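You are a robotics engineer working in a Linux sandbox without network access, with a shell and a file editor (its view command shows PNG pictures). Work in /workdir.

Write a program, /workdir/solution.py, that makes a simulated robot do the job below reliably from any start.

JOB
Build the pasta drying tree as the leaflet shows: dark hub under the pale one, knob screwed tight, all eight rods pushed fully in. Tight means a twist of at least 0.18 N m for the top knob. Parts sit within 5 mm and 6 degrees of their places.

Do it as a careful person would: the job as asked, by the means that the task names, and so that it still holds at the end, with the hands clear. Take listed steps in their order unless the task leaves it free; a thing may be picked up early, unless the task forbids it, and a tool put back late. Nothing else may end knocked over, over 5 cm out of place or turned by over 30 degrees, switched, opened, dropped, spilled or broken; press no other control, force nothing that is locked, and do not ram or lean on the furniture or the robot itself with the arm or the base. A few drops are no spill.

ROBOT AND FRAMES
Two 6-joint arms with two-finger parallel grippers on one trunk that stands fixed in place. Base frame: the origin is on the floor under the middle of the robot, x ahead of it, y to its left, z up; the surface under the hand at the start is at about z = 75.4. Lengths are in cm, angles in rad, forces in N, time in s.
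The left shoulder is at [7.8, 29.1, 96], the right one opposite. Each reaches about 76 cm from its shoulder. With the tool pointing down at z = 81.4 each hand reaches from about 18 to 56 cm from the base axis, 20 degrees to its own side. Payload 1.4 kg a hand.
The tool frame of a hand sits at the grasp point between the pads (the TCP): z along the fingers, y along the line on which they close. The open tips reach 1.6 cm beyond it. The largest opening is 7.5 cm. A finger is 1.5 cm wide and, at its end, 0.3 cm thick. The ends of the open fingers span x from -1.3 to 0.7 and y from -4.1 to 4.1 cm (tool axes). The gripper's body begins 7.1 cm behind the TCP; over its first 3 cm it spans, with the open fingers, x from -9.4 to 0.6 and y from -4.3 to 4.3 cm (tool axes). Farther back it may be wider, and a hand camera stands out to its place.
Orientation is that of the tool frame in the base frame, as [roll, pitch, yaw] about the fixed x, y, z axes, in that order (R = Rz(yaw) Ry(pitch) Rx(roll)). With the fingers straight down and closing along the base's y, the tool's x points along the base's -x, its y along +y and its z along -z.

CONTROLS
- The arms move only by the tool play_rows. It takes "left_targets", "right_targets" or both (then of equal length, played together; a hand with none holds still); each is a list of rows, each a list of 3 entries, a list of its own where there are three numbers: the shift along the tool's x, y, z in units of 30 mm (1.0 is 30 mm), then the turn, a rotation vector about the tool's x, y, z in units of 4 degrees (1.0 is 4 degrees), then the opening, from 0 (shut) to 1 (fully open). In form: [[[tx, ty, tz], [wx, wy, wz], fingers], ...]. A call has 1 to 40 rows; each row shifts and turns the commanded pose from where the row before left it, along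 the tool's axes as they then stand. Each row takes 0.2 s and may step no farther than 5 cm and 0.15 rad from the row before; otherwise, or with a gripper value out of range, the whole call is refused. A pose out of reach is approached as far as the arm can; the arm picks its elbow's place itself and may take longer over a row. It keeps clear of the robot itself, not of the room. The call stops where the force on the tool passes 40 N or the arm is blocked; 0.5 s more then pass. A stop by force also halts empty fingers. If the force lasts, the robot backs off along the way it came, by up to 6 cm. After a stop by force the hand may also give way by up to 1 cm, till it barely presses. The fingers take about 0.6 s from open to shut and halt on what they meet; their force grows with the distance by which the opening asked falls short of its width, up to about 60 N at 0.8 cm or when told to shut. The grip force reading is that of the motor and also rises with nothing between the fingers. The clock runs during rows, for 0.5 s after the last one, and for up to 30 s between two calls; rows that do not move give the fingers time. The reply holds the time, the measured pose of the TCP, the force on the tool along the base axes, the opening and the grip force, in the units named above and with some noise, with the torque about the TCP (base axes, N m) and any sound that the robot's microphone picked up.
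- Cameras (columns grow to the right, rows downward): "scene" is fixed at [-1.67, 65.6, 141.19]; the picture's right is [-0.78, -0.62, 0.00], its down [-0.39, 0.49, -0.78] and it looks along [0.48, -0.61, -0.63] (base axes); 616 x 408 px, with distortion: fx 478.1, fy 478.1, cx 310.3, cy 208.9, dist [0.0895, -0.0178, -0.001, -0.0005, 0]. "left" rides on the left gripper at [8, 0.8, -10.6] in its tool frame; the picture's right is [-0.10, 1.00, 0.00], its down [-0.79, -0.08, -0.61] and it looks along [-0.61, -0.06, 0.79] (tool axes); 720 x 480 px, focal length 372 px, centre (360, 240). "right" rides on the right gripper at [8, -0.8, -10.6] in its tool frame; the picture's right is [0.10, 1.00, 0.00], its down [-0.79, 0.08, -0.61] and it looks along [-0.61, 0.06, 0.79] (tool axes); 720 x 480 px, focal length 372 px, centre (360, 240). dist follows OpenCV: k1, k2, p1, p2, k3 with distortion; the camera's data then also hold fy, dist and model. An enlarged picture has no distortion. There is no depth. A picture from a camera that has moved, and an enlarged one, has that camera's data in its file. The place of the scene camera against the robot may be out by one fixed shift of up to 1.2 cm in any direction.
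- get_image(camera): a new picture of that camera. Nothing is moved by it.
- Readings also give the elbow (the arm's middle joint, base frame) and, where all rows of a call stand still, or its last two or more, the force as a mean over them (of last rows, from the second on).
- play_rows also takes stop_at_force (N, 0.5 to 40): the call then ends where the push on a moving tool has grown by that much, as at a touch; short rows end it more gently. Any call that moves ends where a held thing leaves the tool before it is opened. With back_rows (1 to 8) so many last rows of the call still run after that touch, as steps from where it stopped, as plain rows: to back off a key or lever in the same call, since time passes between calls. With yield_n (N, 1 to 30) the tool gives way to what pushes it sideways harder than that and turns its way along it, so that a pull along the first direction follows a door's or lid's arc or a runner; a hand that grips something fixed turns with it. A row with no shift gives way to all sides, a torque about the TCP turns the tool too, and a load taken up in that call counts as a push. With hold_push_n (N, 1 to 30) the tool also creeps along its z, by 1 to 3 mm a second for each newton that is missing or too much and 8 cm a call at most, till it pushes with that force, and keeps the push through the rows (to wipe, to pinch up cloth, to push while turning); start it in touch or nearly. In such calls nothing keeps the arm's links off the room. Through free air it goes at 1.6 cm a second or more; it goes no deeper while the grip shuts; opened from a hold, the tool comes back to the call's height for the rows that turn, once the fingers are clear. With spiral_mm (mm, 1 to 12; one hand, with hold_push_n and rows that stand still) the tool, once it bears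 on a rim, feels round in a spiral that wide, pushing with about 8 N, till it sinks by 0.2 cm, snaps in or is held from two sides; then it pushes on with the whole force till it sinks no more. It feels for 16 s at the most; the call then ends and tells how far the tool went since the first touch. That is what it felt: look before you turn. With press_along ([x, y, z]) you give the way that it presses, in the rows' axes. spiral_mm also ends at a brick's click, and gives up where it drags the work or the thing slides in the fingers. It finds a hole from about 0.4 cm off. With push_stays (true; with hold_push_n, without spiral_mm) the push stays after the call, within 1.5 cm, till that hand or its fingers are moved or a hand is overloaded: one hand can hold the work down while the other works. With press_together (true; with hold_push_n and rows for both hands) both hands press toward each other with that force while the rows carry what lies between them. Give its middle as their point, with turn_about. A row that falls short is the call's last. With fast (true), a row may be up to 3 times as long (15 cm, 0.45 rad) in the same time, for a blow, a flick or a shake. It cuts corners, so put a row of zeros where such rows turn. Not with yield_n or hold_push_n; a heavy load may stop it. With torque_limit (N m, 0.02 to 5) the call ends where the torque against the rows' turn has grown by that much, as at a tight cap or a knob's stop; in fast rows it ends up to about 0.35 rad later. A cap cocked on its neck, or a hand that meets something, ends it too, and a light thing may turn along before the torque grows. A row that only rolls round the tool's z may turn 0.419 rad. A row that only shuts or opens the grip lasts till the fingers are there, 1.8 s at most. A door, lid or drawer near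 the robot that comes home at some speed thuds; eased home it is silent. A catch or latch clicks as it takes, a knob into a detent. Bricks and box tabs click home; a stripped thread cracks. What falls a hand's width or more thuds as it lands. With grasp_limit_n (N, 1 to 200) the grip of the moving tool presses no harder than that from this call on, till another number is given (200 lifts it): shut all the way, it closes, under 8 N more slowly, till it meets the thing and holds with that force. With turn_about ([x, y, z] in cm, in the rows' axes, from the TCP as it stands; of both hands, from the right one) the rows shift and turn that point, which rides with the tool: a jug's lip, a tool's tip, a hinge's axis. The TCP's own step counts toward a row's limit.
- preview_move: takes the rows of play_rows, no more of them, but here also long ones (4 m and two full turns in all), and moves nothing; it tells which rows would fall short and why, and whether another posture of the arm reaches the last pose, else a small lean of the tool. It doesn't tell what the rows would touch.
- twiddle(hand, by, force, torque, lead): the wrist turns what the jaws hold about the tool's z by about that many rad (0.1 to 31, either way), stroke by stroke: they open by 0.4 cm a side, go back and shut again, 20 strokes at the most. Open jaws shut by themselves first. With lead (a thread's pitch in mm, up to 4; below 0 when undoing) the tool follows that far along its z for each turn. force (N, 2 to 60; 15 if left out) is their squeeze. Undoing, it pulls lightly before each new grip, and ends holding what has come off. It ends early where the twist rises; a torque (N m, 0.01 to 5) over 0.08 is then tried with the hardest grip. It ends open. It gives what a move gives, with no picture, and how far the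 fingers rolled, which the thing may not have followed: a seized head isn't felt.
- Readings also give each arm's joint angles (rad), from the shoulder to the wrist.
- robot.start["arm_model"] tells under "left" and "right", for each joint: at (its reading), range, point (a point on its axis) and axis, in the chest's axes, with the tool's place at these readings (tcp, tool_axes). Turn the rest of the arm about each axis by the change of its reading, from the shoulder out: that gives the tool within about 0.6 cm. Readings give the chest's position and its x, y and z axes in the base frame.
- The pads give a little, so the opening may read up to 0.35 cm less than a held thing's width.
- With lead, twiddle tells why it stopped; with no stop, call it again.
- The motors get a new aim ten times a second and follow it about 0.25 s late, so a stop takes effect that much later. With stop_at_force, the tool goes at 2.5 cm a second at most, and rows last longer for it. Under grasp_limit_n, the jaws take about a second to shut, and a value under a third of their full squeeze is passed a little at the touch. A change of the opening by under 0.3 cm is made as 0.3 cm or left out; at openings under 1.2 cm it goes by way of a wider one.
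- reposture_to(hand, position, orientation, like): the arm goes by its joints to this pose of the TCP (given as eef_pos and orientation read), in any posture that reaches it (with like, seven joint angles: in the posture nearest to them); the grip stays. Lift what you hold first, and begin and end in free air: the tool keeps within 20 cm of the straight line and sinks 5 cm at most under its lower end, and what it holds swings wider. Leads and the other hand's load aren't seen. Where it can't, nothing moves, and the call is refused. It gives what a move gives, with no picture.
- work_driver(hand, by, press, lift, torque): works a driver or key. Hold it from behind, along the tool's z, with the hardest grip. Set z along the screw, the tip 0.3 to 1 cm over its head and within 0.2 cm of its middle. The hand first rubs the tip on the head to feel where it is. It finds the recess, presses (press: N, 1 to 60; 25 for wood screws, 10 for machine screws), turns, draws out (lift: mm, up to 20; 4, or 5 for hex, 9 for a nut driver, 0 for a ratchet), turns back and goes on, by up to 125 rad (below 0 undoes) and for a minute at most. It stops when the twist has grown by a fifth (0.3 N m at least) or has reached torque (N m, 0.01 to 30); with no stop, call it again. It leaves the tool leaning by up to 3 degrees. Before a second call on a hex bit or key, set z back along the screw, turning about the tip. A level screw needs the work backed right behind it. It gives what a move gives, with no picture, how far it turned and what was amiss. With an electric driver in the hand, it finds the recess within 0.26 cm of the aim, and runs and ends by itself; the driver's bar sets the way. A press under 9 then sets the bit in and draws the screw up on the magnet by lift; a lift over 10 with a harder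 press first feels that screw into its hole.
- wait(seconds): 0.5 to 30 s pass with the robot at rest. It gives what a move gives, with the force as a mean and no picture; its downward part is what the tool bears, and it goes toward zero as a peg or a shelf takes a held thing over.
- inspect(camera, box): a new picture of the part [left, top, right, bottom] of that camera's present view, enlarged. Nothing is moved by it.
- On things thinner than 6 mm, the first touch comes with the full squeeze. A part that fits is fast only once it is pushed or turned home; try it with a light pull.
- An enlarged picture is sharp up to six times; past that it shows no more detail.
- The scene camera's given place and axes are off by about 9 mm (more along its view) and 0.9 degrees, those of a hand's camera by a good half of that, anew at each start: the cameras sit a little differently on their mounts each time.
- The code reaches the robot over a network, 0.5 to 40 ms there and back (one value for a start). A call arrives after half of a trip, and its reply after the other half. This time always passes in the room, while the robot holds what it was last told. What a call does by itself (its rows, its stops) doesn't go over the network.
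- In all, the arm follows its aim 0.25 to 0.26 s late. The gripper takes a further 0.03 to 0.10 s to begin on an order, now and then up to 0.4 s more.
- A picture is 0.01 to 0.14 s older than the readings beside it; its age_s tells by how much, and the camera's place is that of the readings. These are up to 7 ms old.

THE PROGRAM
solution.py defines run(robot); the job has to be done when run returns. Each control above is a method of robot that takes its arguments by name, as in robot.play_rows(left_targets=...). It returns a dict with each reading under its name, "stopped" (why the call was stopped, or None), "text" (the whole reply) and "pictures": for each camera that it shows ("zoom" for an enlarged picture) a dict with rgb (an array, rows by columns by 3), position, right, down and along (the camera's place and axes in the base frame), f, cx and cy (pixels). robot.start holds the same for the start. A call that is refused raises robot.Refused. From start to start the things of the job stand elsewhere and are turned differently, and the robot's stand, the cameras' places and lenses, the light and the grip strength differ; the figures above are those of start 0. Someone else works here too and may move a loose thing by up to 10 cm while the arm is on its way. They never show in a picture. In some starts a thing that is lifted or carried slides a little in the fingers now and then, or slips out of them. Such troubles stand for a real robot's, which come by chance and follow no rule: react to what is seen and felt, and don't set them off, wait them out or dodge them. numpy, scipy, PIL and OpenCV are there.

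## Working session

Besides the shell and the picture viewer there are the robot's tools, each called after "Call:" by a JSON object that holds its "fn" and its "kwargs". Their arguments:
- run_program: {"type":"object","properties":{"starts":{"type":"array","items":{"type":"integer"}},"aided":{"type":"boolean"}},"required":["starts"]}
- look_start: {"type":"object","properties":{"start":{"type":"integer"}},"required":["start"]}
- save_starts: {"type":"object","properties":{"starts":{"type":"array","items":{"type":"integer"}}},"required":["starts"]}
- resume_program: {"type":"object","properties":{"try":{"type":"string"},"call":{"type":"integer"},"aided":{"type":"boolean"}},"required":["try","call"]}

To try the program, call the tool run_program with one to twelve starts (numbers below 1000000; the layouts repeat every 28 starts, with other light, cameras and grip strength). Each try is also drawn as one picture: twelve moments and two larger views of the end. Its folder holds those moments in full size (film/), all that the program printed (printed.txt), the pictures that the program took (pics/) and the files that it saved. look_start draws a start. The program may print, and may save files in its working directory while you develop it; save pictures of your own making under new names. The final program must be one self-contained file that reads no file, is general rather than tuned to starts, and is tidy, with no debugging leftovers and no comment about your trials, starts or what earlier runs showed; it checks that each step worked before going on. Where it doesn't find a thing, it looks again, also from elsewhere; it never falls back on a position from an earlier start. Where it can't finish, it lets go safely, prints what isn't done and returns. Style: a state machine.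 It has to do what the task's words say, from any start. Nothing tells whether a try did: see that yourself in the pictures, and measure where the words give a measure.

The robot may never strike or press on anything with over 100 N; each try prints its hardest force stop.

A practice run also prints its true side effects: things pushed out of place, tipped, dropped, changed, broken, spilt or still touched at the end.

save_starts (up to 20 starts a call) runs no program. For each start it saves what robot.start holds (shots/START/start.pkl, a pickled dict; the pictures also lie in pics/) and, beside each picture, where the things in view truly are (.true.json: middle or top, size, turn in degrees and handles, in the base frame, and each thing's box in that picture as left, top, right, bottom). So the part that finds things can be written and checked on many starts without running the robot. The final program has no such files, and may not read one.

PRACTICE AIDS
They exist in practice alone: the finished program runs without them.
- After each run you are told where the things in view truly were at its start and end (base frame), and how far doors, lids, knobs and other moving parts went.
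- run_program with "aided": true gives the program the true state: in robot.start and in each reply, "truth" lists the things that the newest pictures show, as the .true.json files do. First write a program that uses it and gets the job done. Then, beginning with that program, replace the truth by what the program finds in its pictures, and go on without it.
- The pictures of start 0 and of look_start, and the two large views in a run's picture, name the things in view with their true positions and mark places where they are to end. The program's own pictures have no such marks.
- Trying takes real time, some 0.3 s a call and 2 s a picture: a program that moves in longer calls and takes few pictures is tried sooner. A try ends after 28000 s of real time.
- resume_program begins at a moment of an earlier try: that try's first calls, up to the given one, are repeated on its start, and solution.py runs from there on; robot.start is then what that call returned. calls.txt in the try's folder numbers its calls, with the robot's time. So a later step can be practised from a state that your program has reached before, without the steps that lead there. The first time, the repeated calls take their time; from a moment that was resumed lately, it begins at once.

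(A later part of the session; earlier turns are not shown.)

Call:
{"fn": "run_program", "kwargs": {"starts": [150,157,164,166,167,170,172,179,183,187,189,196]}}

```text
start 150: the program ran to its end; ended at 1426 s after 790 calls; force stops 0; side effects: none; picture: runs/033_start150/film.png
truly, at the start (base frame, cm): square post middle [57.0, -29.0, 90.8], turned -90.0 degrees; dark hub middle [57.0, 26.0, 78.0], turned -90.0 degrees; drying rod middle [41.0, 24.5, 78.1], turned 0.0 degrees; drying rod middle [41.0, 28.7, 78.1], turned 0.0 degrees; drying rod middle [41.0, 32.9, 78.1], turned 0.0 degrees; drying rod middle [41.0, 37.1, 78.1], turned 0.0 degrees; pale hub middle [57.0, 35.5, 78.0], turned -90.0 degrees; drying rod middle [41.0, -18.5, 78.1], turned 0.0 degrees; drying rod middle [41.0, -22.7, 78.1], turned 0.0 degrees; drying rod middle [41.0, -26.9, 78.1], turned 0.0 degrees; drying rod middle [41.0, -31.1, 78.1], turned 0.0 degrees; top knob middle [58.3, -14.6, 78.2], turned -107.0 degrees; marble base middle [48.0, 3.0, 78.9], turned -90.0 degrees; blue work board middle [47.0, 3.0, 77.5], turned -90.0 degrees
truly, at the end (base frame, cm): square post middle [48.0, 3.0, 92.0], turned -90.0 degrees; dark hub middle [48.0, 3.0, 100.7], turned -90.0 degrees; drying rod middle [48.0, 12.1, 100.6], turned 90.0 degrees; drying rod middle [38.9, 3.1, 100.4], turned 0.0 degrees; drying rod middle [54.3, 9.5, 103.5], turned 46.0 degrees; drying rod middle [41.6, 9.4, 103.5], turned -45.0 degrees; pale hub middle [48.0, 3.0, 103.5], turned -135.0 degrees; drying rod middle [57.0, 2.9, 100.7], turned -1.0 degrees; drying rod middle [48.0, -6.0, 100.6], turned -90.0 degrees; drying rod middle [54.3, -3.4, 103.5], turned -45.0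 degrees; drying rod middle [41.5, -3.4, 103.6], turned 45.0 degrees; top knob middle [48.0, 3.0, 106.5], turned -74.0 degrees; marble base middle [48.0, 3.0, 78.9], turned -90.0 degrees; blue work board middle [47.0, 3.0, 77.5], turned -90.0 degrees
the post is in its place
GRASP: the dark hub is not where it was
the dark hub is in its place
the pale hub is in its place
the knob is tightened with 0.41 N m
the knob is in its place
the rod 5 is in its place
the rod 1 is in its place
the rod 6 is in its place
the rod 2 is in its place
the rod 3 is in its place
the rod 7 is in its place
the rod 4 is in its place
the rod 8 is in its place
the tree is built

start 157: the program ran to its end; ended at 1411 s after 793 calls; force stops 0; side effects: none; picture: runs/033_start157/film.png
truly, at the start (base frame, cm): square post middle [52.0, -29.0, 90.8], turned -90.0 degrees; dark hub middle [52.0, 26.0, 78.0], turned -90.0 degrees; drying rod middle [36.0, 24.5, 78.1], turned 0.0 degrees; drying rod middle [36.0, 28.7, 78.1], turned 0.0 degrees; drying rod middle [36.0, 32.9, 78.1], turned 0.0 degrees; drying rod middle [36.0, 37.1, 78.1], turned 0.0 degrees; pale hub middle [52.0, 35.5, 78.0], turned -90.0 degrees; drying rod middle [36.0, -18.5, 78.1], turned 0.0 degrees; drying rod middle [36.0, -22.7, 78.1], turned 0.0 degrees; drying rod middle [36.0, -26.9, 78.1], turned 0.0 degrees; drying rod middle [36.0, -31.1, 78.1], turned 0.0 degrees; top knob middle [32.9, -36.8, 77.5], turned -19.0 degrees; marble base middle [43.0, 3.0, 78.9], turned -90.0 degrees; blue work board middle [42.0, 3.0, 77.5], turned -90.0 degrees
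truly, at the end (base frame, cm): square post middle [43.0, 2.9, 92.0], turned -90.0 degrees; dark hub middle [43.0, 3.0, 100.7], turned -90.0 degrees; drying rod middle [42.8, 12.0, 100.7], turned -89.0 degrees; drying rod middle [33.9, 3.1, 100.7], turned -1.0 degrees; drying rod middle [49.3, 9.4, 103.5], turned 46.0 degrees; drying rod middle [36.6, 9.4, 103.5], turned -45.0 degrees; pale hub middle [43.0, 3.0, 103.5], turned -135.0 degrees; drying rod middle [52.0, 2.9, 100.7], turned 0.0 degrees; drying rod middle [42.9, -6.1, 100.4], turned -90.0 degrees; drying rod middle [49.3, -3.5, 103.5], turned -45.0 degrees; drying rod middle [36.5, -3.4, 103.5], turned 45.0 degrees; top knob middle [43.0, 2.9, 106.5], turned 104.0 degrees; marble base middle [43.0, 3.0, 78.9], turned -90.0 degrees; blue work board middle [42.0, 3.0, 77.5], turned -90.0 degrees
the post is in its place
GRASP: the dark hub is not where it was
the dark hub is in its place
the pale hub is in its place
the knob is tightened with 0.43 N m
the knob is in its place
the rod 5 is in its place
the rod 1 is in its place
the rod 6 is in its place
the rod 2 is in its place
the rod 3 is in its place
the rod 7 is in its place
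the rod 4 is in its place
the rod 8 is in its place
the tree is built

start 164: the program ran to its end; ended at 1597 s after 872 calls; force stops 0; side effects: none; picture: runs/033_start164/film.png
truly, at the start (base frame, cm): square post middle [67.0, -29.0, 90.8], turned -90.0 degrees; dark hub middle [67.0, 26.0, 78.0], turned -90.0 degrees; drying rod middle [51.0, 24.5, 78.1], turned 0.0 degrees; drying rod middle [51.0, 28.7, 78.1], turned 0.0 degrees; drying rod middle [51.0, 32.9, 78.1], turned 0.0 degrees; drying rod middle [51.0, 37.1, 78.1], turned 0.0 degrees; pale hub middle [67.0, 35.5, 78.0], turned -90.0 degrees; drying rod middle [51.0, -18.5, 78.1], turned 0.0 degrees; drying rod middle [51.0, -22.7, 78.1], turned 0.0 degrees; drying rod middle [51.0, -26.9, 78.1], turned 0.0 degrees; drying rod middle [51.0, -31.1, 78.1], turned 0.0 degrees; top knob middle [44.7, -36.5, 77.6], turned 131.0 degrees
truly, at the end (base frame, cm): square post middle [58.0, 3.0, 92.0], turned -90.0 degrees; dark hub middle [58.0, 2.9, 100.7], turned 90.0 degrees; drying rod middle [58.0, 12.0, 100.7], turned -90.0 degrees; drying rod middle [48.9, 3.1, 100.4], turned -1.0 degrees; drying rod middle [64.4, 9.3, 103.5], turned 45.0 degrees; drying rod middle [51.6, 9.4, 103.5], turned -45.0 degrees; pale hub middle [58.0, 2.9, 103.5], turned -135.0 degrees; drying rod middle [67.1, 2.7, 100.6], turned -2.0 degrees; drying rod middle [58.0, -6.2, 100.4], turned 90.0 degrees; drying rod middle [64.3, -3.6, 103.2], turned -46.0 degrees; drying rod middle [51.6, -3.5, 103.5], turned 45.0 degrees; top knob middle [58.0, 2.9, 106.5], turned -126.0 degrees
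the post is in its place
REGRIP: a move was cut short: stopped in row 5 (left hand): the held thing left the tool; the commanded pose is now the measured one
the dark hub is in its place
the pale hub is in its place
the knob is tightened with 0.34 N m
the knob is in its place
the rod 5 is in its place
the rod 1 is in its place
the rod 6 is in its place
the rod 2 is in its place
the rod 3 is in its place
the rod 7 is in its place
the rod 4 is in its place
the rod 8 is in its place
the tree is built

start 166: the program ran to its end; ended at 1416 s after 775 calls; force stops 0; side effects: none; picture: runs/033_start166/film.png
truly, at the start (base frame, cm): square post middle [47.0, -29.0, 90.8], turned -90.0 degrees; dark hub middle [47.0, 26.0, 78.0], turned -90.0 degrees; drying rod middle [31.0, 24.5, 78.1], turned 0.0 degrees; drying rod middle [31.0, 28.7, 78.1], turned 0.0 degrees; drying rod middle [31.0, 32.9, 78.1], turned 0.0 degrees; drying rod middle [31.0, 37.1, 78.1], turned 0.0 degrees; pale hub middle [47.0, 35.5, 78.0], turned -90.0 degrees; drying rod middle [31.0, -18.5, 78.1], turned 0.0 degrees; drying rod middle [31.0, -22.7, 78.1], turned 0.0 degrees; drying rod middle [31.0, -26.9, 78.1], turned 0.0 degrees; drying rod middle [31.0, -31.1, 78.1], turned 0.0 degrees; top knob middle [25.8, -36.5, 77.6], turned -113.0 degrees; marble base middle [38.0, 3.0, 78.9], turned -90.0 degrees; blue work board middle [37.0, 3.0, 77.5], turned -90.0 degrees
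truly, at the end (base frame, cm): square post middle [38.0, 3.0, 92.0], turned -90.0 degrees; dark hub middle [38.0, 3.0, 100.7], turned -89.0 degrees; drying rod middle [37.9, 12.1, 100.4], turned -90.0 degrees; drying rod middle [28.9, 2.9, 100.4], turned 0.0 degrees; drying rod middle [44.2, 9.5, 103.5], turned 46.0 degrees; drying rod middle [31.5, 9.3, 103.5], turned -45.0 degrees; pale hub middle [37.9, 3.0, 103.5], turned -135.0 degrees; drying rod middle [47.0, 3.0, 100.7], turned 0.0 degrees; drying rod middle [37.9, -6.1, 100.6], turned 89.0 degrees; drying rod middle [44.3, -3.4, 103.5], turned -45.0 degrees; drying rod middle [31.6, -3.5, 103.6], turned 46.0 degrees; top knob middle [38.0, 3.0, 106.5], turned 2.0 degrees; marble base middle [38.0, 3.0, 78.9], turned -90.0 degrees; blue work board middle [37.0, 3.0, 77.5], turned -90.0 degrees
the post is in its place
the dark hub is in its place
the pale hub is in its place
the knob is tightened with 0.53 N m
the knob is in its place
the rod 5 is in its place
the rod 6 is in its place
the rod 1 is in its place
the rod 2 is in its place
the rod 3 is in its place
the rod 7 is in its place
the rod 4 is in its place
the rod 8 is in its place
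the tree is built

start 167: the program ran to its end; ended at 1598 s after 874 calls; force stops 0; side effects: none; picture: runs/033_start167/film.png
truly, at the start (base frame, cm): square post middle [62.0, -24.0, 90.8], turned -90.0 degrees; dark hub middle [62.0, 31.0, 78.0], turned -90.0 degrees; drying rod middle [46.0, 29.5, 78.1], turned 0.0 degrees; drying rod middle [46.0, 33.7, 78.1], turned 0.0 degrees; drying rod middle [46.0, 37.9, 78.1], turned 0.0 degrees; drying rod middle [46.0, 42.1, 78.1], turned 0.0 degrees; pale hub middle [62.0, 40.5, 78.0], turned -90.0 degrees; drying rod middle [46.0, -13.5, 78.1], turned 0.0 degrees; drying rod middle [46.0, -17.7, 78.1], turned 0.0 degrees; drying rod middle [46.0, -21.9, 78.1], turned 0.0 degrees; drying rod middle [46.0, -26.1, 78.1], turned 0.0 degrees; top knob middle [70.4, -12.6, 77.0], turned -86.0 degrees; blue work board middle [52.0, 8.0, 77.5], turned -90.0 degrees; marble base middle [53.0, 8.0, 78.9], turned -90.0 degrees
truly, at the end (base frame, cm): square post middle [53.0, 8.0, 92.0], turned -90.0 degrees; dark hub middle [53.0, 8.0, 100.7], turned -90.0 degrees; drying rod middle [53.0, 17.1, 100.7], turned -90.0 degrees; drying rod middle [43.9, 8.1, 100.4], turned -1.0 degrees; drying rod middle [59.3, 14.4, 103.4], turned 46.0 degrees; drying rod middle [46.6, 14.4, 103.5], turned -45.0 degrees; pale hub middle [53.0, 8.0, 103.5], turned -135.0 degrees; drying rod middle [62.0, 7.8, 100.6], turned -1.0 degrees; drying rod middle [53.0, -1.1, 100.4], turned 90.0 degrees; drying rod middle [59.2, 1.5, 103.5], turned -46.0 degrees; drying rod middle [46.6, 1.6, 103.5], turned 45.0 degrees; top knob middle [53.0, 8.0, 106.5], turned -45.0 degrees; marble base middle [53.0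, 8.0, 78.9], turned -90.0 degrees; blue work board middle [52.0, 8.0, 77.5], turned -90.0 degrees
the post is in its place
the dark hub is in its place
the pale hub is in its place
GRASP: no grip gets the knob to its place
the knob is tightened with 0.37 N m
the knob is in its place
the rod 5 is in its place
the rod 6 is in its place
the rod 1 is in its place
the rod 2 is in its place
the rod 3 is in its place
the rod 7 is in its place
PRESENT: the rod 4 is not seen in the hand
PRESENT: the rod 4 is not seen in the hand
PRESENT: the rod 4 is not seen in the hand
the rod 4 is in its place
the rod 8 is in its place
the tree is built

start 170: the program ran to its end; ended at 1589 s after 864 calls; force stops 0; side effects: none; picture: runs/033_start170/film.png
truly, at the start (base frame, cm): square post middle [52.0, -39.0, 90.8], turned -90.0 degrees; dark hub middle [52.0, 16.0, 78.0], turned -90.0 degrees; drying rod middle [36.0, 14.5, 78.1], turned 0.0 degrees; drying rod middle [36.0, 18.7, 78.1], turned 0.0 degrees; drying rod middle [36.0, 22.9, 78.1], turned 0.0 degrees; drying rod middle [36.0, 27.1, 78.1], turned 0.0 degrees; pale hub middle [52.0, 25.5, 78.0], turned -90.0 degrees; drying rod middle [36.0, -28.5, 78.1], turned 0.0 degrees; drying rod middle [36.0, -32.7, 78.1], turned 0.0 degrees; drying rod middle [36.0, -36.9, 78.1], turned 0.0 degrees; drying rod middle [36.0, -41.1, 78.1], turned 0.0 degrees; top knob middle [60.3, -26.6, 77.0], turned -88.0 degrees; marble base middle [43.0, -7.0, 78.9], turned -90.0 degrees; blue work board middle [42.0, -7.0, 77.5], turned -90.0 degrees
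truly, at the end (base frame, cm): square post middle [43.0, -7.1, 92.0], turned -90.0 degrees; dark hub middle [42.9, -7.1, 100.7], turned 180.0 degrees; drying rod middle [42.8, 2.0, 100.6], turned 91.0 degrees; drying rod middle [33.9, -7.0, 100.7], turned -1.0 degrees; drying rod middle [49.3, -0.6, 103.5], turned 46.0 degrees; drying rod middle [36.6, -0.7, 103.5], turned -45.0 degrees; pale hub middle [43.0, -7.1, 103.5], turned -45.0 degrees; drying rod middle [52.0, -7.2, 100.7], turned -1.0 degrees; drying rod middle [42.8, -16.1, 100.7], turned 89.0 degrees; drying rod middle [49.3, -13.6, 103.5], turned -46.0 degrees; drying rod middle [36.6, -13.5, 103.6], turned 45.0 degrees; top knob middle [43.0, -7.1, 106.5], turned -105.0 degrees; marble base middle [43.0, -7.0, 78.9], turned -90.0 degrees; blue work board middle [42.0, -7.0, 77.5], turned -90.0 degrees
the post is in its place
the dark hub is in its place
the pale hub is in its place
the knob is tightened with 0.45 N m
the knob is in its place
the rod 5 is in its place
the rod 1 is in its place
PRESENT: the rod 6 has slid in the fingers
the rod 6 is in its place
the rod 2 is in its place
the rod 3 is in its place
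the rod 7 is in its place
the rod 4 is in its place
the rod 8 is in its place
the tree is built

start 172: the program ran to its end; ended at 1507 s after 785 calls; force stops 0; side effects: none; picture: runs/033_start172/film.png
truly, at the start (base frame, cm): square post middle [47.0, -34.0, 90.8], turned -90.0 degrees; dark hub middle [47.0, 21.0, 78.0], turned -90.0 degrees; drying rod middle [31.0, 19.5, 78.1], turned 0.0 degrees; drying rod middle [31.0, 23.7, 78.1], turned 0.0 degrees; drying rod middle [31.0, 27.9, 78.1], turned 0.0 degrees; drying rod middle [31.0, 32.1, 78.1], turned 0.0 degrees; pale hub middle [47.0, 30.5, 78.0], turned -90.0 degrees; drying rod middle [31.0, -23.5, 78.1], turned 0.0 degrees; drying rod middle [31.0, -27.7, 78.1], turned 0.0 degrees; drying rod middle [31.0, -31.9, 78.1], turned 0.0 degrees; drying rod middle [31.0, -36.1, 78.1], turned 0.0 degrees; top knob middle [56.0, -25.3, 77.0], turned -91.0 degrees; marble base middle [38.0, -2.0, 78.9], turned -90.0 degrees; blue work board middle [37.0, -2.0, 77.5], turned -90.0 degrees; pasta tree leaflet middle [67.5, -2.0, 88.7], turned -90.0 degrees
truly, at the end (base frame, cm): square post middle [38.0, -2.0, 92.0], turned -90.0 degrees; dark hub middle [38.0, -2.0, 100.7], turned -90.0 degrees; drying rod middle [37.9, 7.0, 100.6], turned -89.0 degrees; drying rod middle [28.9, -1.9, 100.7], turned -1.0 degrees; drying rod middle [44.3, 4.4, 103.5], turned 45.0 degrees; drying rod middle [31.6, 4.4, 103.5], turned -45.0 degrees; pale hub middle [38.0, -2.0, 103.5], turned -135.0 degrees; drying rod middle [47.1, -2.2, 100.7], turned -1.0 degrees; drying rod middle [38.0, -11.1, 100.7], turned 90.0 degrees; drying rod middle [44.3, -8.5, 103.4], turned -46.0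 degrees; drying rod middle [31.6, -8.4, 103.5], turned 45.0 degrees; top knob middle [38.0, -2.0, 106.5], turned -134.0 degrees; marble base middle [38.0, -2.0, 78.9], turned -90.0 degrees; blue work board middle [37.0, -2.0, 77.5], turned -90.0 degrees
the post is in its place
the dark hub is in its place
the pale hub is in its place
the knob is tightened with 0.39 N m
the knob is in its place
the rod 5 is in its place
the rod 6 is in its place
the rod 1 is in its place
the rod 2 is in its place
the rod 7 is in its place
the rod 3 is in its place
the rod 8 is in its place
the rod 4 is in its place
the tree is built

start 179: the program ran to its end; ended at 1425 s after 800 calls; force stops 0; side effects: none; picture: runs/033_start179/film.png
truly, at the start (base frame, cm): square post middle [47.0, -39.0, 90.8], turned -90.0 degrees; dark hub middle [47.0, 16.0, 78.0], turned -90.0 degrees; drying rod middle [31.0, 14.5, 78.1], turned 0.0 degrees; drying rod middle [31.0, 18.7, 78.1], turned 0.0 degrees; drying rod middle [31.0, 22.9, 78.1], turned 0.0 degrees; drying rod middle [31.0, 27.1, 78.1], turned 0.0 degrees; pale hub middle [47.0, 25.5, 78.0], turned -90.0 degrees; drying rod middle [31.0, -28.5, 78.1], turned 0.0 degrees; drying rod middle [31.0, -32.7, 78.1], turned 0.0 degrees; drying rod middle [31.0, -36.9, 78.1], turned 0.0 degrees; drying rod middle [31.0, -41.1, 78.1], turned 0.0 degrees; top knob middle [52.6, -31.3, 78.2], turned -58.0 degrees; marble base middle [38.0, -7.0, 78.9], turned -90.0 degrees; blue work board middle [37.0, -7.0, 77.5], turned -90.0 degrees
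truly, at the end (base frame, cm): square post middle [38.0, -7.0, 92.0], turned -90.0 degrees; dark hub middle [38.0, -7.1, 100.7], turned -90.0 degrees; drying rod middle [37.8, 2.0, 100.6], turned -88.0 degrees; drying rod middle [29.0, -6.9, 100.6], turned -1.0 degrees; drying rod middle [44.3, -0.6, 103.5], turned 46.0 degrees; drying rod middle [31.6, -0.7, 103.6], turned -45.0 degrees; pale hub middle [38.0, -7.1, 103.5], turned -135.0 degrees; drying rod middle [47.1, -7.1, 100.7], turned -1.0 degrees; drying rod middle [38.0, -16.1, 100.7], turned -90.0 degrees; drying rod middle [44.3, -13.5, 103.5], turned -45.0 degrees; drying rod middle [31.6, -13.5, 103.5], turned 45.0 degrees; top knob middle [38.0, -7.0, 106.5], turned 11.0 degrees; marble base middle [38.0, -7.0, 78.9], turned -90.0 degrees; blue work board middle [37.0, -7.0, 77.5], turned -90.0 degrees
the post is in its place
the dark hub is in its place
the pale hub is in its place
the knob is tightened with 0.53 N m
the knob is in its place
the rod 5 is in its place
the rod 1 is in its place
the rod 6 is in its place
the rod 2 is in its place
the rod 3 is in its place
the rod 7 is in its place
the rod 4 is in its place
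the rod 8 is in its place
the tree is built

start 183: the program ran to its end; ended at 1236 s after 685 calls; force stops 0; side effects: none; picture: runs/033_start183/film.png
truly, at the start (base frame, cm): square post middle [52.0, -19.0, 90.8], turned -90.0 degrees; dark hub middle [52.0, 36.0, 78.0], turned -90.0 degrees; drying rod middle [36.0, 34.5, 78.1], turned 0.0 degrees; drying rod middle [36.0, 38.7, 78.1], turned 0.0 degrees; drying rod middle [36.0, 42.9, 78.1], turned 0.0 degrees; drying rod middle [36.0, 47.1, 78.1], turned 0.0 degrees; pale hub middle [52.0, 45.5, 78.0], turned -90.0 degrees; drying rod middle [36.0, -8.5, 78.1], turned 0.0 degrees; drying rod middle [36.0, -12.7, 78.1], turned 0.0 degrees; drying rod middle [36.0, -16.9, 78.1], turned 0.0 degrees; drying rod middle [36.0, -21.1, 78.1], turned 0.0 degrees; top knob middle [48.5, -14.1, 78.2], turned 129.0 degrees; marble base middle [43.0, 13.0, 78.9], turned -90.0 degrees; blue work board middle [42.0, 13.0, 77.5], turned -90.0 degrees
truly, at the end (base frame, cm): square post middle [43.1, 12.9, 92.0], turned 0.0 degrees; dark hub middle [43.2, 12.9, 100.7], turned -90.0 degrees; drying rod middle [43.1, 22.0, 100.7], turned 91.0 degrees; drying rod middle [42.6, -8.5, 78.0], turned -1.0 degrees; drying rod middle [36.0, 42.9, 78.1], turned 0.0 degrees; drying rod middle [36.0, 47.1, 78.1], turned 0.0 degrees; pale hub middle [43.2, 12.9, 103.5], turned -135.0 degrees; drying rod middle [52.2, 12.7, 100.6], turned -2.0 degrees; drying rod middle [43.1, 3.9, 100.7], turned 90.0 degrees; drying rod middle [36.0, -16.9, 78.1], turned 0.0 degrees; drying rod middle [36.0, -21.1, 78.1], turned 0.0 degrees; top knob middle [43.1, 12.9, 106.5], turned 124.0 degrees; marble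 base middle [43.1, 12.9, 78.9], turned -90.0 degrees; blue work board middle [42.0, 13.0, 77.5], turned -90.0 degrees
the post is in its place
the dark hub is in its place
the pale hub is in its place
the knob is tightened with 0.66 N m
the knob is in its place
the rod 5 is in its place
the rod 6 is in its place
the rod 1 is in its place
PRESENT: something is in the left hand's way
GRASP: the rod 2 is not where it was
PRESENT: the rod 2 is not seen in the hand
PRESENT: the rod 2 is not seen in the hand
PRESENT: the rod 2 is not seen in the hand
REGRIP: no grip gets the rod 2 to its place
PRESENT: the rod 2 is not seen in the hand
PRESENT: the rod 2 is not seen in the hand
PRESENT: the rod 2 is not seen in the hand
REGRIP: no grip gets the rod 2 to its place
PRESENT: the rod 2 is not seen in the hand
PRESENT: the rod 2 is not seen in the hand
PRESENT: the rod 2 is not seen in the hand
REGRIP: no grip gets the rod 2 to its place
PRESENT: the rod 2 is not seen in the hand
PRESENT: the rod 2 is not seen in the hand
PRESENT: the rod 2 is not seen in the hand
not in place: rod 2, rod 3, rod 4, rod 7, rod 8

start 187: the program ran to its end; ended at 1388 s after 778 calls; force stops 0; side effects: none; picture: runs/033_start187/film.png
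truly, at the start (base frame, cm): square post middle [52.0, -34.0, 90.8], turned -90.0 degrees; dark hub middle [52.0, 21.0, 78.0], turned -90.0 degrees; drying rod middle [36.0, 19.5, 78.1], turned 0.0 degrees; drying rod middle [36.0, 23.7, 78.1], turned 0.0 degrees; drying rod middle [36.0, 27.9, 78.1], turned 0.0 degrees; drying rod middle [36.0, 32.1, 78.1], turned 0.0 degrees; pale hub middle [52.0, 30.5, 78.0], turned -90.0 degrees; drying rod middle [36.0, -23.5, 78.1], turned 0.0 degrees; drying rod middle [36.0, -27.7, 78.1], turned 0.0 degrees; drying rod middle [36.0, -31.9, 78.1], turned 0.0 degrees; drying rod middle [36.0, -36.1, 78.1], turned 0.0 degrees; marble base middle [43.0, -2.0, 78.9], turned -90.0 degrees; blue work board middle [42.0, -2.0, 77.5], turned -90.0 degrees
truly, at the end (base frame, cm): square post middle [43.0, -2.0, 92.0], turned -90.0 degrees; dark hub middle [43.0, -2.0, 100.7], turned 0.0 degrees; drying rod middle [43.1, 7.0, 100.7], turned 90.0 degrees; drying rod middle [34.0, -1.9, 100.7], turned -1.0 degrees; drying rod middle [49.4, 4.4, 103.5], turned 45.0 degrees; drying rod middle [36.6, 4.4, 103.6], turned -45.0 degrees; pale hub middle [43.0, -2.0, 103.5], turned -135.0 degrees; drying rod middle [52.1, -2.1, 100.7], turned -1.0 degrees; drying rod middle [42.9, -11.1, 100.7], turned 89.0 degrees; drying rod middle [49.3, -8.5, 103.5], turned -46.0 degrees; drying rod middle [36.6, -8.4, 103.5], turned 45.0 degrees; top knob middle [43.0, -2.0, 106.5], turned 97.0 degrees; marble base middle [43.0, -2.0, 78.9], turned -90.0 degrees; blue work board middle [42.0, -2.0, 77.5], turned -90.0 degrees
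the post is in its place
the dark hub is in its place
the pale hub is in its place
the knob is tightened with 0.59 N m
the knob is in its place
the rod 5 is in its place
the rod 6 is in its place
the rod 1 is in its place
the rod 2 is in its place
the rod 7 is in its place
the rod 3 is in its place
the rod 8 is in its place
the rod 4 is in its place
the tree is built

start 189: the program ran to its end; ended at 1524 s after 830 calls; force stops 0; side effects: none; picture: runs/033_start189/film.png
truly, at the start (base frame, cm): square post middle [57.0, -19.0, 90.8], turned -90.0 degrees; dark hub middle [57.0, 36.0, 78.0], turned -90.0 degrees; drying rod middle [41.0, 34.5, 78.1], turned 0.0 degrees; drying rod middle [41.0, 38.7, 78.1], turned 0.0 degrees; drying rod middle [41.0, 42.9, 78.1], turned 0.0 degrees; drying rod middle [41.0, 47.1, 78.1], turned 0.0 degrees; pale hub middle [57.0, 45.5, 78.0], turned -90.0 degrees; drying rod middle [41.0, -8.5, 78.1], turned 0.0 degrees; drying rod middle [41.0, -12.7, 78.1], turned 0.0 degrees; drying rod middle [41.0, -16.9, 78.1], turned 0.0 degrees; drying rod middle [41.0, -21.1, 78.1], turned 0.0 degrees; top knob middle [62.9, -4.6, 78.2], turned -161.0 degrees; marble base middle [48.0, 13.0, 78.9], turned -90.0 degrees; blue work board middle [47.0, 13.0, 77.5], turned -90.0 degrees
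truly, at the end (base frame, cm): square post middle [48.0, 13.0, 92.0], turned -90.0 degrees; dark hub middle [48.0, 13.1, 100.7], turned -90.0 degrees; drying rod middle [57.1, 13.1, 100.7], turned 0.0 degrees; drying rod middle [48.0, 22.1, 100.7], turned -90.0 degrees; drying rod middle [54.4, 19.5, 103.5], turned 45.0 degrees; drying rod middle [41.6, 19.5, 103.6], turned -45.0 degrees; pale hub middle [48.0, 13.1, 103.5], turned -135.0 degrees; drying rod middle [48.0, 4.0, 100.6], turned 90.0 degrees; drying rod middle [39.0, 13.1, 100.6], turned 0.0 degrees; drying rod middle [54.4, 6.6, 103.5], turned -46.0 degrees; drying rod middle [41.6, 6.6, 103.5], turned 45.0 degrees; top knob middle [48.0, 13.0, 106.5], turned -174.0 degrees; marble base middle [48.0, 13.0, 78.9], turned -90.0 degrees; blue work board middle [47.0, 13.0, 77.5], turned -90.0 degrees
the post is in its place
the dark hub is in its place
the pale hub is in its place
INSERT: the knob sticks 1.2 cm short of its seat
the knob is tightened with 0.38 N m
the knob is in its place
the rod 1 is in its place
the rod 5 is in its place
the rod 2 is in its place
the rod 6 is in its place
the rod 7 is in its place
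the rod 3 is in its place
the rod 8 is in its place
the rod 4 is in its place
the tree is built

start 196: the program ran to its end; ended at 1480 s after 808 calls; force stops 0; side effects: none; picture: runs/033_start196/film.png
truly, at the start (base frame, cm): square post middle [57.0, -24.0, 90.8], turned -90.0 degrees; dark hub middle [57.0, 31.0, 78.0], turned -90.0 degrees; drying rod middle [41.0, 29.5, 78.1], turned 0.0 degrees; drying rod middle [41.0, 33.7, 78.1], turned 0.0 degrees; drying rod middle [41.0, 37.9, 78.1], turned 0.0 degrees; drying rod middle [41.0, 42.1, 78.1], turned 0.0 degrees; pale hub middle [57.0, 40.5, 78.0], turned -90.0 degrees; drying rod middle [41.0, -13.5, 78.1], turned 0.0 degrees; drying rod middle [41.0, -17.7, 78.1], turned 0.0 degrees; drying rod middle [41.0, -21.9, 78.1], turned 0.0 degrees; drying rod middle [41.0, -26.1, 78.1], turned 0.0 degrees; top knob middle [49.5, -9.5, 78.2], turned -70.0 degrees; blue work board middle [47.0, 8.0, 77.5], turned -90.0 degrees; marble base middle [48.0, 8.0, 78.9], turned -90.0 degrees
truly, at the end (base frame, cm): square post middle [48.0, 8.0, 92.0], turned -90.0 degrees; dark hub middle [48.0, 8.0, 100.7], turned -90.0 degrees; drying rod middle [57.0, 8.0, 100.7], turned 0.0 degrees; drying rod middle [47.9, 17.1, 100.6], turned 91.0 degrees; drying rod middle [54.4, 14.5, 103.5], turned 45.0 degrees; drying rod middle [41.6, 14.5, 103.6], turned -45.0 degrees; pale hub middle [48.0, 8.0, 103.5], turned -135.0 degrees; drying rod middle [48.0, -1.0, 100.6], turned -90.0 degrees; drying rod middle [38.9, 8.0, 100.7], turned 0.0 degrees; drying rod middle [54.4, 1.6, 103.4], turned -45.0 degrees; drying rod middle [41.6, 1.6, 103.5], turned 45.0 degrees; top knob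 middle [48.0, 8.0, 106.5], turned -86.0 degrees; marble base middle [48.0, 8.0, 78.9], turned -90.0 degrees; blue work board middle [47.0, 8.0, 77.5], turned -90.0 degrees
the post is in its place
GRASP: the dark hub is not where it was
the dark hub is in its place
the pale hub is in its place
the knob is tightened with 0.40 N m
the knob is in its place
the rod 1 is in its place
the rod 5 is in its place
the rod 2 is in its place
the rod 6 is in its place
the rod 7 is in its place
the rod 3 is in its place
the rod 8 is in its place
the rod 4 is in its place
the tree is built
```

```bash
cd /workdir && cp solution.py solution_033.py && cp -r src src_033 && ls runs/033_start183 | head && cat runs/033_start183/printed.txt | head -50 && wc -l runs/033_start183/calls.txt && ls runs/033_start183/pics | wc -l
```

```text
calls.txt
film
film.png
pics
printed.txt
solution.py
the post is in its place
the dark hub is in its place
the pale hub is in its place
the knob is tightened with 0.66 N m
the knob is in its place
the rod 5 is in its place
the rod 6 is in its place
the rod 1 is in its place
PRESENT: something is in the left hand's way
GRASP: the rod 2 is not where it was
PRESENT: the rod 2 is not seen in the hand
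PRESENT: the rod 2 is not seen in the hand
PRESENT: the rod 2 is not seen in the hand
REGRIP: no grip gets the rod 2 to its place
PRESENT: the rod 2 is not seen in the hand
PRESENT: the rod 2 is not seen in the hand
PRESENT: the rod 2 is not seen in the hand
REGRIP: no grip gets the rod 2 to its place
PRESENT: the rod 2 is not seen in the hand
PRESENT: the rod 2 is not seen in the hand
PRESENT: the rod 2 is not seen in the hand
REGRIP: no grip gets the rod 2 to its place
PRESENT: the rod 2 is not seen in the hand
PRESENT: the rod 2 is not seen in the hand
PRESENT: the rod 2 is not seen in the hand
not in place: rod 2, rod 3, rod 4, rod 7, rod 8
685 runs/033_start183/calls.txt
332
```

View /workdir/runs/033_start183/film.png

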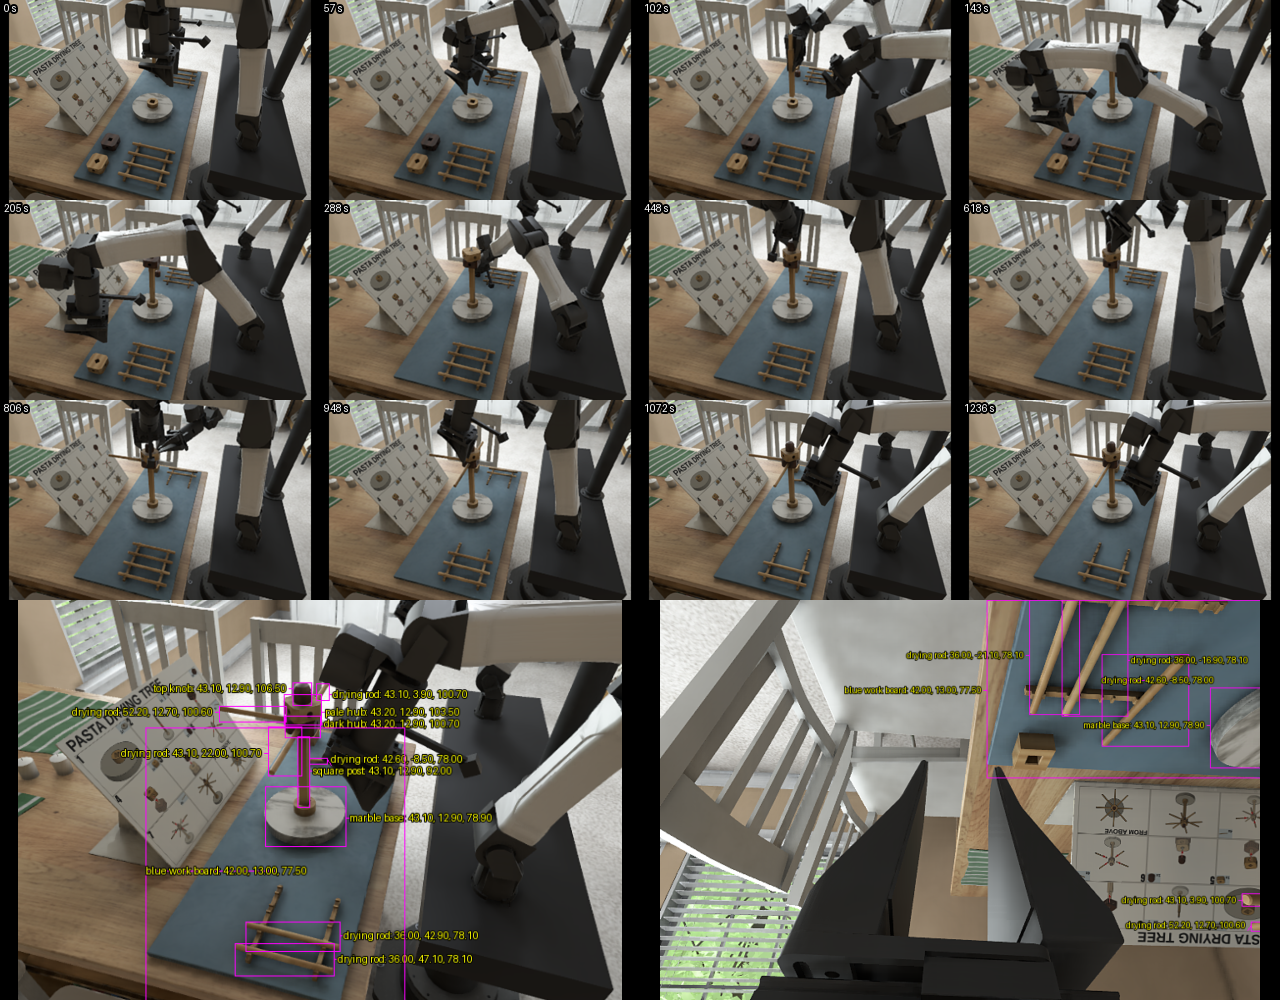

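```bash
cd /workdir && cat src/l_job.py
```

```text
# ---------------------------------------------------------------- the job

State = enum.Enum("State", "SURVEY CHOOSE LOCATE GRASP REGRIP PRESENT INSERT SCREW VERIFY RECOVER FINISH DONE")
PATIENCE = 60
SURVEY_POSES = [(27, 31, 101, 0, 25), (25, 22, 108, 0, 40), (26, 36, 105, 20, 25), (28, 26, 104, -15, 15)]


class Job(Presser):
    """The state machine: each state is the method of its name, and returns the state that follows."""

    def __init__(self, robot):
        super().__init__(robot)
        self.post.assign(self.base, shift(z=COLLAR_TOP - SOCKET_DEPTH), SOCKET_DEPTH)
        for k, hub in enumerate(self.hubs):
            bottom = SHOULDER + k * HUB_THICK
            hub.assign(self.post, pose(rz(k * 45 * DEG), (0, 0, bottom + HUB_THICK / 2)), STUD_TOP - bottom)
        self.knob.assign(self.post, shift(z=SPIGOT_TOP + KNOB_HALF), STUD_TOP - SPIGOT_TOP)
        self.part, self.steps, self.retries, self.tight = None, 0, 0, False

    @property
    def arm(self):
        """The arm that holds a part, if any does."""
        return next((arm for arm in self.arms if arm.held), None)

    def run(self, state=State.SURVEY):
        while state is not State.DONE:
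            self.steps += 1
            if self.steps > PATIENCE:
                state = State.FINISH
            try:
                state = getattr(self, state.name.lower())()
            except (Trouble, ValueError, np.linalg.LinAlgError) as trouble:
                print(f"{state.name}: {trouble}")
                self.failures += 1
                self.retries += 1
                state = State.DONE if state is State.FINISH else State.RECOVER

    def survey(self):
        """Finds the board and the base from afar, and the small parts from nearby."""
        x, y, z, azimuth, tilt = SURVEY_POSES[self.failures % len(SURVEY_POSES)]
        for arm in self.arms:
            arm.relax()
        for arm in self.arms:
            arm.go(ik(arm.side, pose(aim(azimuth * SIDE[arm.side], tilt), (x, -y * SIDE[arm.side], z))))
        views = [self.view(eye) for eye in (None, *self.arms)]
        if not self.find_board(views):
            raise Trouble("the board is not seen")
        guesses = {part: part.local for part in (self.base, *self.small) if self.spot(views[1:], part)}
        for part in self.small:
            part.lose()
        for part in self.small:
            if part in guesses:
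                self.set_down(part, guesses[part])
            with contextlib.suppress(Trouble):
                self.seek(part)
        self.steps = self.failures = 0
        return State.CHOOSE

    def choose(self):
        """Picks the next part in the leaflet's order, and what has to be done with it."""
        todo = [part for part in self.parts if not part.fitted]
        if not self.board.known:
            return State.SURVEY
        if not todo:
            return State.FINISH
        if todo[0].kind is not ROD:
            self.part = todo[0]
        else:
            self.part = next((rod for rod in todo if rod.host), None) or self.next_rod()
        if self.arm and self.arm.held is self.part:
            return State.REGRIP if self.retries % 4 == 3 else State.PRESENT
        if self.part.begun:
            return State.SCREW if self.part is self.knob else State.GRASP
        return State.LOCATE

    def locate(self):
        """Makes sure where a loose part lies; one that was lost at its seat may have dropped into it."""
        part = self.part
        if not part.known and part.host and part.last is not None:
            if norm(offset(part.home, part.last)[:3]) < part.depth + HOVER + 2 and self.seen_in_seat(part):
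                return State.VERIFY
        for other in self.small if self.failures > 1 and not part.known else ():
            if other.parent is self.board:
                other.lose()
        if not part.known and part is self.post:
            self.check_stand()
        if not part.known or not part.shape.shaft:
            self.seek(part)
        if part is not self.base:
            return State.GRASP
        if part.last is not None:
            part.rename_axes(max(part.kind.spins, key=lambda spin: np.trace((inv(part.last) @ part.T @ spin)[:3, :3])))
        part.fitted = True
        return State.CHOOSE

    def grasp(self):
        """Takes the part by a grip that also serves at its seat, or else at a stopover."""
        part, self.retries = self.part, 0
        holds, target = self.holds(part), self.target(part)
        source = target if part.begun else self.source(part)
        _, hold = link(holds, *dict.fromkeys((source, target)))
        arm, grip = hold or self.detour(part, holds, target, source)[0]
        self.take(arm, part, source.best(arm, grip)[1] @ grip)
        if source is target:
            return State.INSERT
        arm.slide(moved(arm.T, source.lift), 0.8)
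        return State.PRESENT

    def regrip(self):
        """Lays the held part down where it can be taken by a better grip."""
        arm = self.arm
        self.lay_down(arm, self.detour(arm.held, [(0.0, arm, inv(arm.held.local))], self.target(arm.held))[1])
        return State.CHOOSE

    def present(self):
        """Carries the part to its seat and lines it up there."""
        arm, part = self.arm, self.part
        self.leave_stand(arm)
        self.check_grip(arm)
        target = self.target(part)
        _, spin = target.best(arm, inv(part.local))
        if spin is None:
            return State.REGRIP
        part.rename_axes(inv(spin))
        before = part.local
        self.bring(arm, self.tool_for(part, part.depth + HOVER))
        self.unhook(arm)
        self.sway()
        self.check_grip(arm, part.host)
        self.align(arm, part)
        if norm(offset(before, part.local)[:3]) > 0.7 and target.cost(arm, target.T @ inv(part.local)) == np.inf:
            raise Trouble(f"the {part.name} has slid in the fingers")
        return State.INSERT

    def insert(self):
        arm, part = self.arm, self.part
        if part.kind is ROD:
            self.press(arm, part)
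        else:
            newtons, step, bottom = (3.0, 0.5, KNOB_RISE + 0.35) if part is self.knob else (4.5, 0.9, 0.6)
            self.feed(arm, part, newtons, step, bottom)
            if part.height > bottom + 0.8 * (part is not self.knob):
                raise Trouble(f"the {part.name} sticks {part.height:.1f} cm short of its seat")
            self.release(arm, part.host, 0.05, 1)
        self.seen_in_seat(part)
        return State.VERIFY

    def screw(self):
        self.screw_down()
        self.tight = True
        self.seen_in_seat(self.knob)
        return State.VERIFY

    def verify(self):
        """Judges how the part was seen to sit."""
        part = self.part
        if not part.known:
            raise Trouble(f"the {part.name} is not in its seat")
        if part is self.knob and not self.tight:
            return State.SCREW
        if part.height > 0.4 + 0.025 * min(self.failures, 3):
            raise Trouble(f"the {part.name} stands {part.height:.2f} cm out of its seat")
        part.put(part.host, part.local @ shift(z=-part.height), (0.04, 0.04, 0.1), 0.7 * part.kind.turns)
        part.fitted, self.steps, self.failures = True, 0, 0
        print(f"the {part.name} is in its place")
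        return State.CHOOSE

    def recover(self):
        """Frees both hands, and makes sure that the tree still stands where it did."""
        self.free_hands()
        if self.base.fitted:
            self.spring_back()
            self.base.loosen((0.3, 0.3, 0), (0, 0, 2))
            if not any(self.look(eye, self.base) for eye in (*self.arms, None)):
                self.base.lose()
        return State.CHOOSE

    def free_hands(self):
        """Backs a held part out of its seat, opens the empty hands and sends them to rest."""
        self.call("wait", seconds=1.0)
        for arm in sorted(self.arms, key=lambda a: a.held is None):
            if arm.held and not self.grip_holds(arm, arm.held):
                arm.held.lose()
                arm.held = None
            if not arm.held and arm.opening == 0:
                arm.open_to(arm.gap + JAW_ROOM)
            with contextlib.suppress(Trouble):
                arm.relax()
                if arm.held and arm.held.host.known:
                    self.back_out(arm, arm.held)
                elif arm.clearance()(arm.q) < 1.5:
                    self.draw_back(arm)
        for arm in self.arms:
            if not arm.held:
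                with contextlib.suppress(Trouble):
                    arm.retire()

    def finish(self):
        """Lays down what is still held, takes the hands away and tells what is not done."""
        todo = [part.name for part in self.parts if not part.fitted]
        print("not in place: " + ", ".join(todo) if todo else "the tree is built")
        self.free_hands()
        arm = self.arm
        if arm:
            self.put_away(arm)
            arm.retire()
        return State.DONE


def run(robot):
    Job(robot).run()
```

```bash
cd /workdir && cat src/h_grip.py
```

```text
# ---------------------------------------------------------------- choosing grips, taking and releasing

STANDOFF, JAW_ROOM, HOVER = 4.5, 1.9, 3.0
NOTHING = (np.inf, None)


def cheaper(*choices):
    return min(choices, key=lambda choice: choice[0])


def cheapest(options, whole_cost):
    """The best (cost, result) of some (least cost, option) pairs; a whole cost is worked out only where it matters."""
    best = NOTHING
    for least, option in sorted(options, key=lambda pair: pair[0]):
        if least >= best[0]:
            break
        best = cheaper(best, whole_cost(least, option))
    return best


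def cramp(q):
    return 0.08 / (leeway(q) + 0.02) if leeway(q) > 0.02 else np.inf


def jaw_gap(part):
    return min(OPENING, part.kind.width + JAW_ROOM / (1 + min(part.hemmed, 2)))


def ease(arm, room, poses, gap):
    """What it costs the hand to be at these poses: infinite where it does not get there or touches something."""
    cost = 0.0
    for T in poses:
        q = arm.posture(T, 0.025 if arm.held else 0.04)
        if q is None:
            return np.inf
        balls = arm.balls(q, gap)
        balls[:, 3] += np.minimum(0.05 * norm(balls[:, :3] - T[:3, 3]), 0.8) / (1 + arm.rig.failures + 0.5 * bool(arm.held))
        clear = min(room.clearance(balls), own_room(arm.side, q))
        if clear < 0.05:
            return np.inf
        cost = max(cost, cramp(q) + 0.1 / (min(clear, 1.0) + 0.1))
    return cost


class Station:
    """A pose at which a part is taken or left, the way out of it, and what each grip costs there."""

    def __init__(self, rig, part, T, lift):
        self.rig, self.part, self.T, self.lift = rig, part, T, lift
        self.room, self.options, self.choices = rig.room([part]), {}, {}

    def toll(self, arm, tool, q):
        """What this sort of station adds to the cost of a tool pose."""
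        return 0.0

    def cost(self, arm, tool):
        cost = ease(arm, self.room, [tool, moved(tool, self.lift), tool @ shift(z=-STANDOFF)], jaw_gap(self.part))
        return cost + self.toll(arm, tool, arm.posture(tool)) if cost < np.inf else cost

    def spins(self, arm, grip):
        """(least cost, spin) for the part's symmetries under which the arm reaches the grip."""
        key = arm, grip.tobytes()
        if key not in self.options:
            self.options[key] = []
            for spin, tool in zip(self.part.kind.spins, self.T @ self.part.kind.spins @ grip):
                q = arm.posture(tool, 0.025) if tool[2, 2] < 0.5 else None
                if q is not None:
                    self.options[key].append((cramp(q) + self.toll(arm, tool, q), spin))
        return self.options[key]

    def least(self, arm, grip):
        return min((cost for cost, _ in self.spins(arm, grip)), default=np.inf)

    def best(self, arm, grip):
        key = arm, grip.tobytes()
        if key not in self.choices:
            self.choices[key] = cheapest(self.spins(arm, grip), lambda _, spin: (self.cost(arm, self.T @ spin @ grip), spin))
        return self.choices[key]


class Resting(Station):
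    """A station at which the part lies loose, or is let go just over that; the jaws should close level there."""

    def __init__(self, rig, part, local, drop=0.0, lift=2.0):
        super().__init__(rig, part, moved(rig.board.T @ local, drop * UP), lift * UP)
        self.local = local

    def toll(self, arm, tool, q):
        return 5 * tool[2, 1] ** 2 if abs(tool[2, 1]) < 0.55 else np.inf


def link(holds, *stations):
    """The best (cost, (arm, grip)) of some (cost, arm, grip) holds that serves at all these stations."""
    def total(cost, arm, grip, price):
        for station in stations:
            cost += price(station, arm, grip) if cost < np.inf else 0.0
        return cost

    options = [(total(*hold, Station.least), hold) for hold in holds]
    return cheapest(options, lambda _, hold: (total(*hold, lambda s, a, g: s.best(a, g)[0]), hold[1:]))


class Handler(Scout):
    """Takes parts and lets them go."""

    def holds(self, part):
        return [(cost + self.whim(), arm, grip) for arm in self.arms for cost, grip in part.kind.grips]

    def source(self, part):
        return Resting(self, part, inv(self.board.T) @ part.T, lift=6.0 if part is self.post else 2.0)

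    def stopovers(self, part, drop=0.0):
        """Free places at which the part could lie, in no order: on the board, or for a rod on the racks."""
        room = self.clutter(part)
        for local in self.rng.permutation(RACK_PLACES) if part.kind is ROD else ():
            if room.clearance(placed(self.board.T @ local, part.shape.balls) + (0, 0, 1.5, 1.3)) > 0:
                yield Resting(self, part, local, drop)
        for _ in range(600):
            R = part.kind.rests[self.rng.integers(len(part.kind.rests))]
            xy = (self.rng.uniform(-15, 5), self.rng.uniform(-36, 36))
            local = pose(R, (*xy, np.ptp(part.shape.corners @ R[2]) / 2) - R @ part.kind.middle)
            under = self.ground((apply(local, part.shape.corners)[:, None, :2] + square(0.5)).reshape(-1, 2))
            wide = level(level(placed(local, part.shape.balls)[:, :2], 2.6), 2.5)
            if not under.any() and room.clearance(placed(self.board.T, wide)) > 0:
                yield Resting(self, part, local, drop)

    def detour(self, part, holds, target, *sources):
        """The best (arm, grip) hold and stopover for getting a part to its target with a change of grip."""
        best = NOTHING
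        first = [hold for hold in holds if all(s.best(*hold[1:])[0] < np.inf for s in sources)]
        second = [hold for hold in self.holds(part) if target.best(*hold[1:])[0] < np.inf]
        for count, stopover in enumerate(self.stopovers(part, 0.0 if sources else 0.2 * min(1 + self.failures, 4))):
            if best[0] < 1.5 + count / 10:
                break
            cost, hold = link(first, stopover, *sources)
            if cost < best[0]:
                best = cheaper(best, (cost + min(link(second, stopover, target)[0], 15.0), (hold, stopover)))
        if best is NOTHING:
            part.hemmed += bool(sources)
            raise Trouble(f"no grip gets the {part.name} to its place")
        return best[1]

    def bring(self, arm, T):
        """Moves a hand to a pose, with the other arm out of the way."""
        q, = arm.postures([T])
        self.make_way(arm, arm.bulk(q))
        arm.go(q)

    def grip_holds(self, arm, part):
        return abs(arm.gap - part.kind.width + 0.1) < 0.35

    def stand_before(self, arm, part, grip):
        arm.open_to(jaw_gap(part))
        self.bring(arm, part.T @ grip @ shift(z=-STANDOFF))

    def clasp(self, arm, part, grip, newtons=200):
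        arm.settle(part.T @ grip, within=0.3)
        arm.shut(newtons)
        if not self.grip_holds(arm, part):
            raise Trouble(f"the fingers missed the {part.name}")

    def take(self, arm, part, grip):
        """Grips the part where the hand's camera shows it."""
        self.stand_before(arm, part, grip)
        if not part.begun:
            part.loosen((0.3, 0.3, 0.03), (0.3, 0.3, 2), part.place)
        if not self.look(arm, part, around=[]):
            part.lose()
            raise Trouble(f"the {part.name} is not where it was")
        self.clasp(arm, part, grip)
        part.hand_over(arm, 0.15, 1.5)
        arm.held, part.hemmed = part, 0

    def check_grip(self, arm, *others):
        """Finds the held part anew, as it may have slid or turned between the fingers."""
        part = arm.held
        for wider in (1, 2.5):
            part.loosen((0.9 * wider, 0.03, 0.9 * wider), (0.5, 5.0 * wider, 0.5), np.zeros(3))
            if self.grip_holds(arm, part) and part in self.look(arm, part, *others, around=[]):
                return
        raise Trouble(f"the {part.name} is not seen in the hand")

    def unhook(self, arm):
        """A carried post that twists the wrist has slid down in the fingers and is caught on something: lifts it off that."""
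        if arm.held is self.post and norm((arm.aimed - arm.command(arm.q))[3:]) > 2 * DEG:
            arm.slide(moved(arm.T, 4.5 * UP), 0.8)
            self.post.put(arm, self.post.local @ shift(z=-3.5), (0.1, 0.1, 2.0), 1)

    def leave_stand(self, arm):
        """Takes a short step aside with a post that is over its stand, to feel whether it is free."""
        if arm.held is self.post and norm(offset(self.board.T @ STAND, self.post.T)[:2]) < 1.5:
            arm.slide(moved(arm.T, 2.5 * self.board.T[:3, 1]), 0.8)
            self.unhook(arm)

    def let_go(self, arm, gap):
        """Opens the hand without a jerk."""
        arm.play([arm.command(arm.q)])
        arm.open_to(gap)

    def draw_back(self, arm):
        """Draws the hand back along its fingers, as far as the arm allows."""
        postures = (arm.posture(T) for T in between(arm.T, arm.T @ shift(z=-STANDOFF), 1.2))
        arm.play(arm.led([arm.q, *itertools.takewhile(lambda q: q is not None, postures)]))

    def release(self, arm, parent, cm, degrees):
        part, arm.held = arm.held, None
        part.hand_over(parent, cm, degrees)
        self.let_go(arm, jaw_gap(part))
        self.draw_back(arm)

    def lay_down(self, arm, stopover):
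        part = arm.held
        part.rename_axes(inv(stopover.best(arm, inv(part.local))[1]))
        self.bring(arm, moved(stopover.T, stopover.lift) @ inv(part.local))
        with contextlib.suppress(Trouble):
            self.check_grip(arm)
        arm.settle(moved(stopover.T, 0.4 * UP) @ inv(part.local), within=0.3)
        arm.slide(moved(stopover.T, -0.25 * UP) @ inv(part.local), 0.3)
        self.release(arm, self.board, 0.3, 3)
        self.set_down(part, stopover.local)

    def put_away(self, arm):
        """Lays the held part on a free place; failing that, lowers it as far as there is room and lets it go."""
        for drop in (0.0, 1.5, 4.0):
            spots = (s for s in self.stopovers(arm.held, drop) if s.best(arm, inv(arm.held.local))[0] < np.inf)
            for stopover in itertools.islice(spots, 3):
                with contextlib.suppress(Trouble):
                    self.lay_down(arm, stopover)
                if not arm.held:
                    return
        clearance, way = arm.clearance(), (arm.posture(T) for T in between(arm.T, moved(arm.T, -30 * UP), 0.5))
        with contextlib.suppress(Trouble):
            arm.play(arm.led([arm.q, *itertools.takewhile(lambda q: q is not None and clearance(q) > 0, way)]))
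        self.release(arm, self.board, 1, 10)
```

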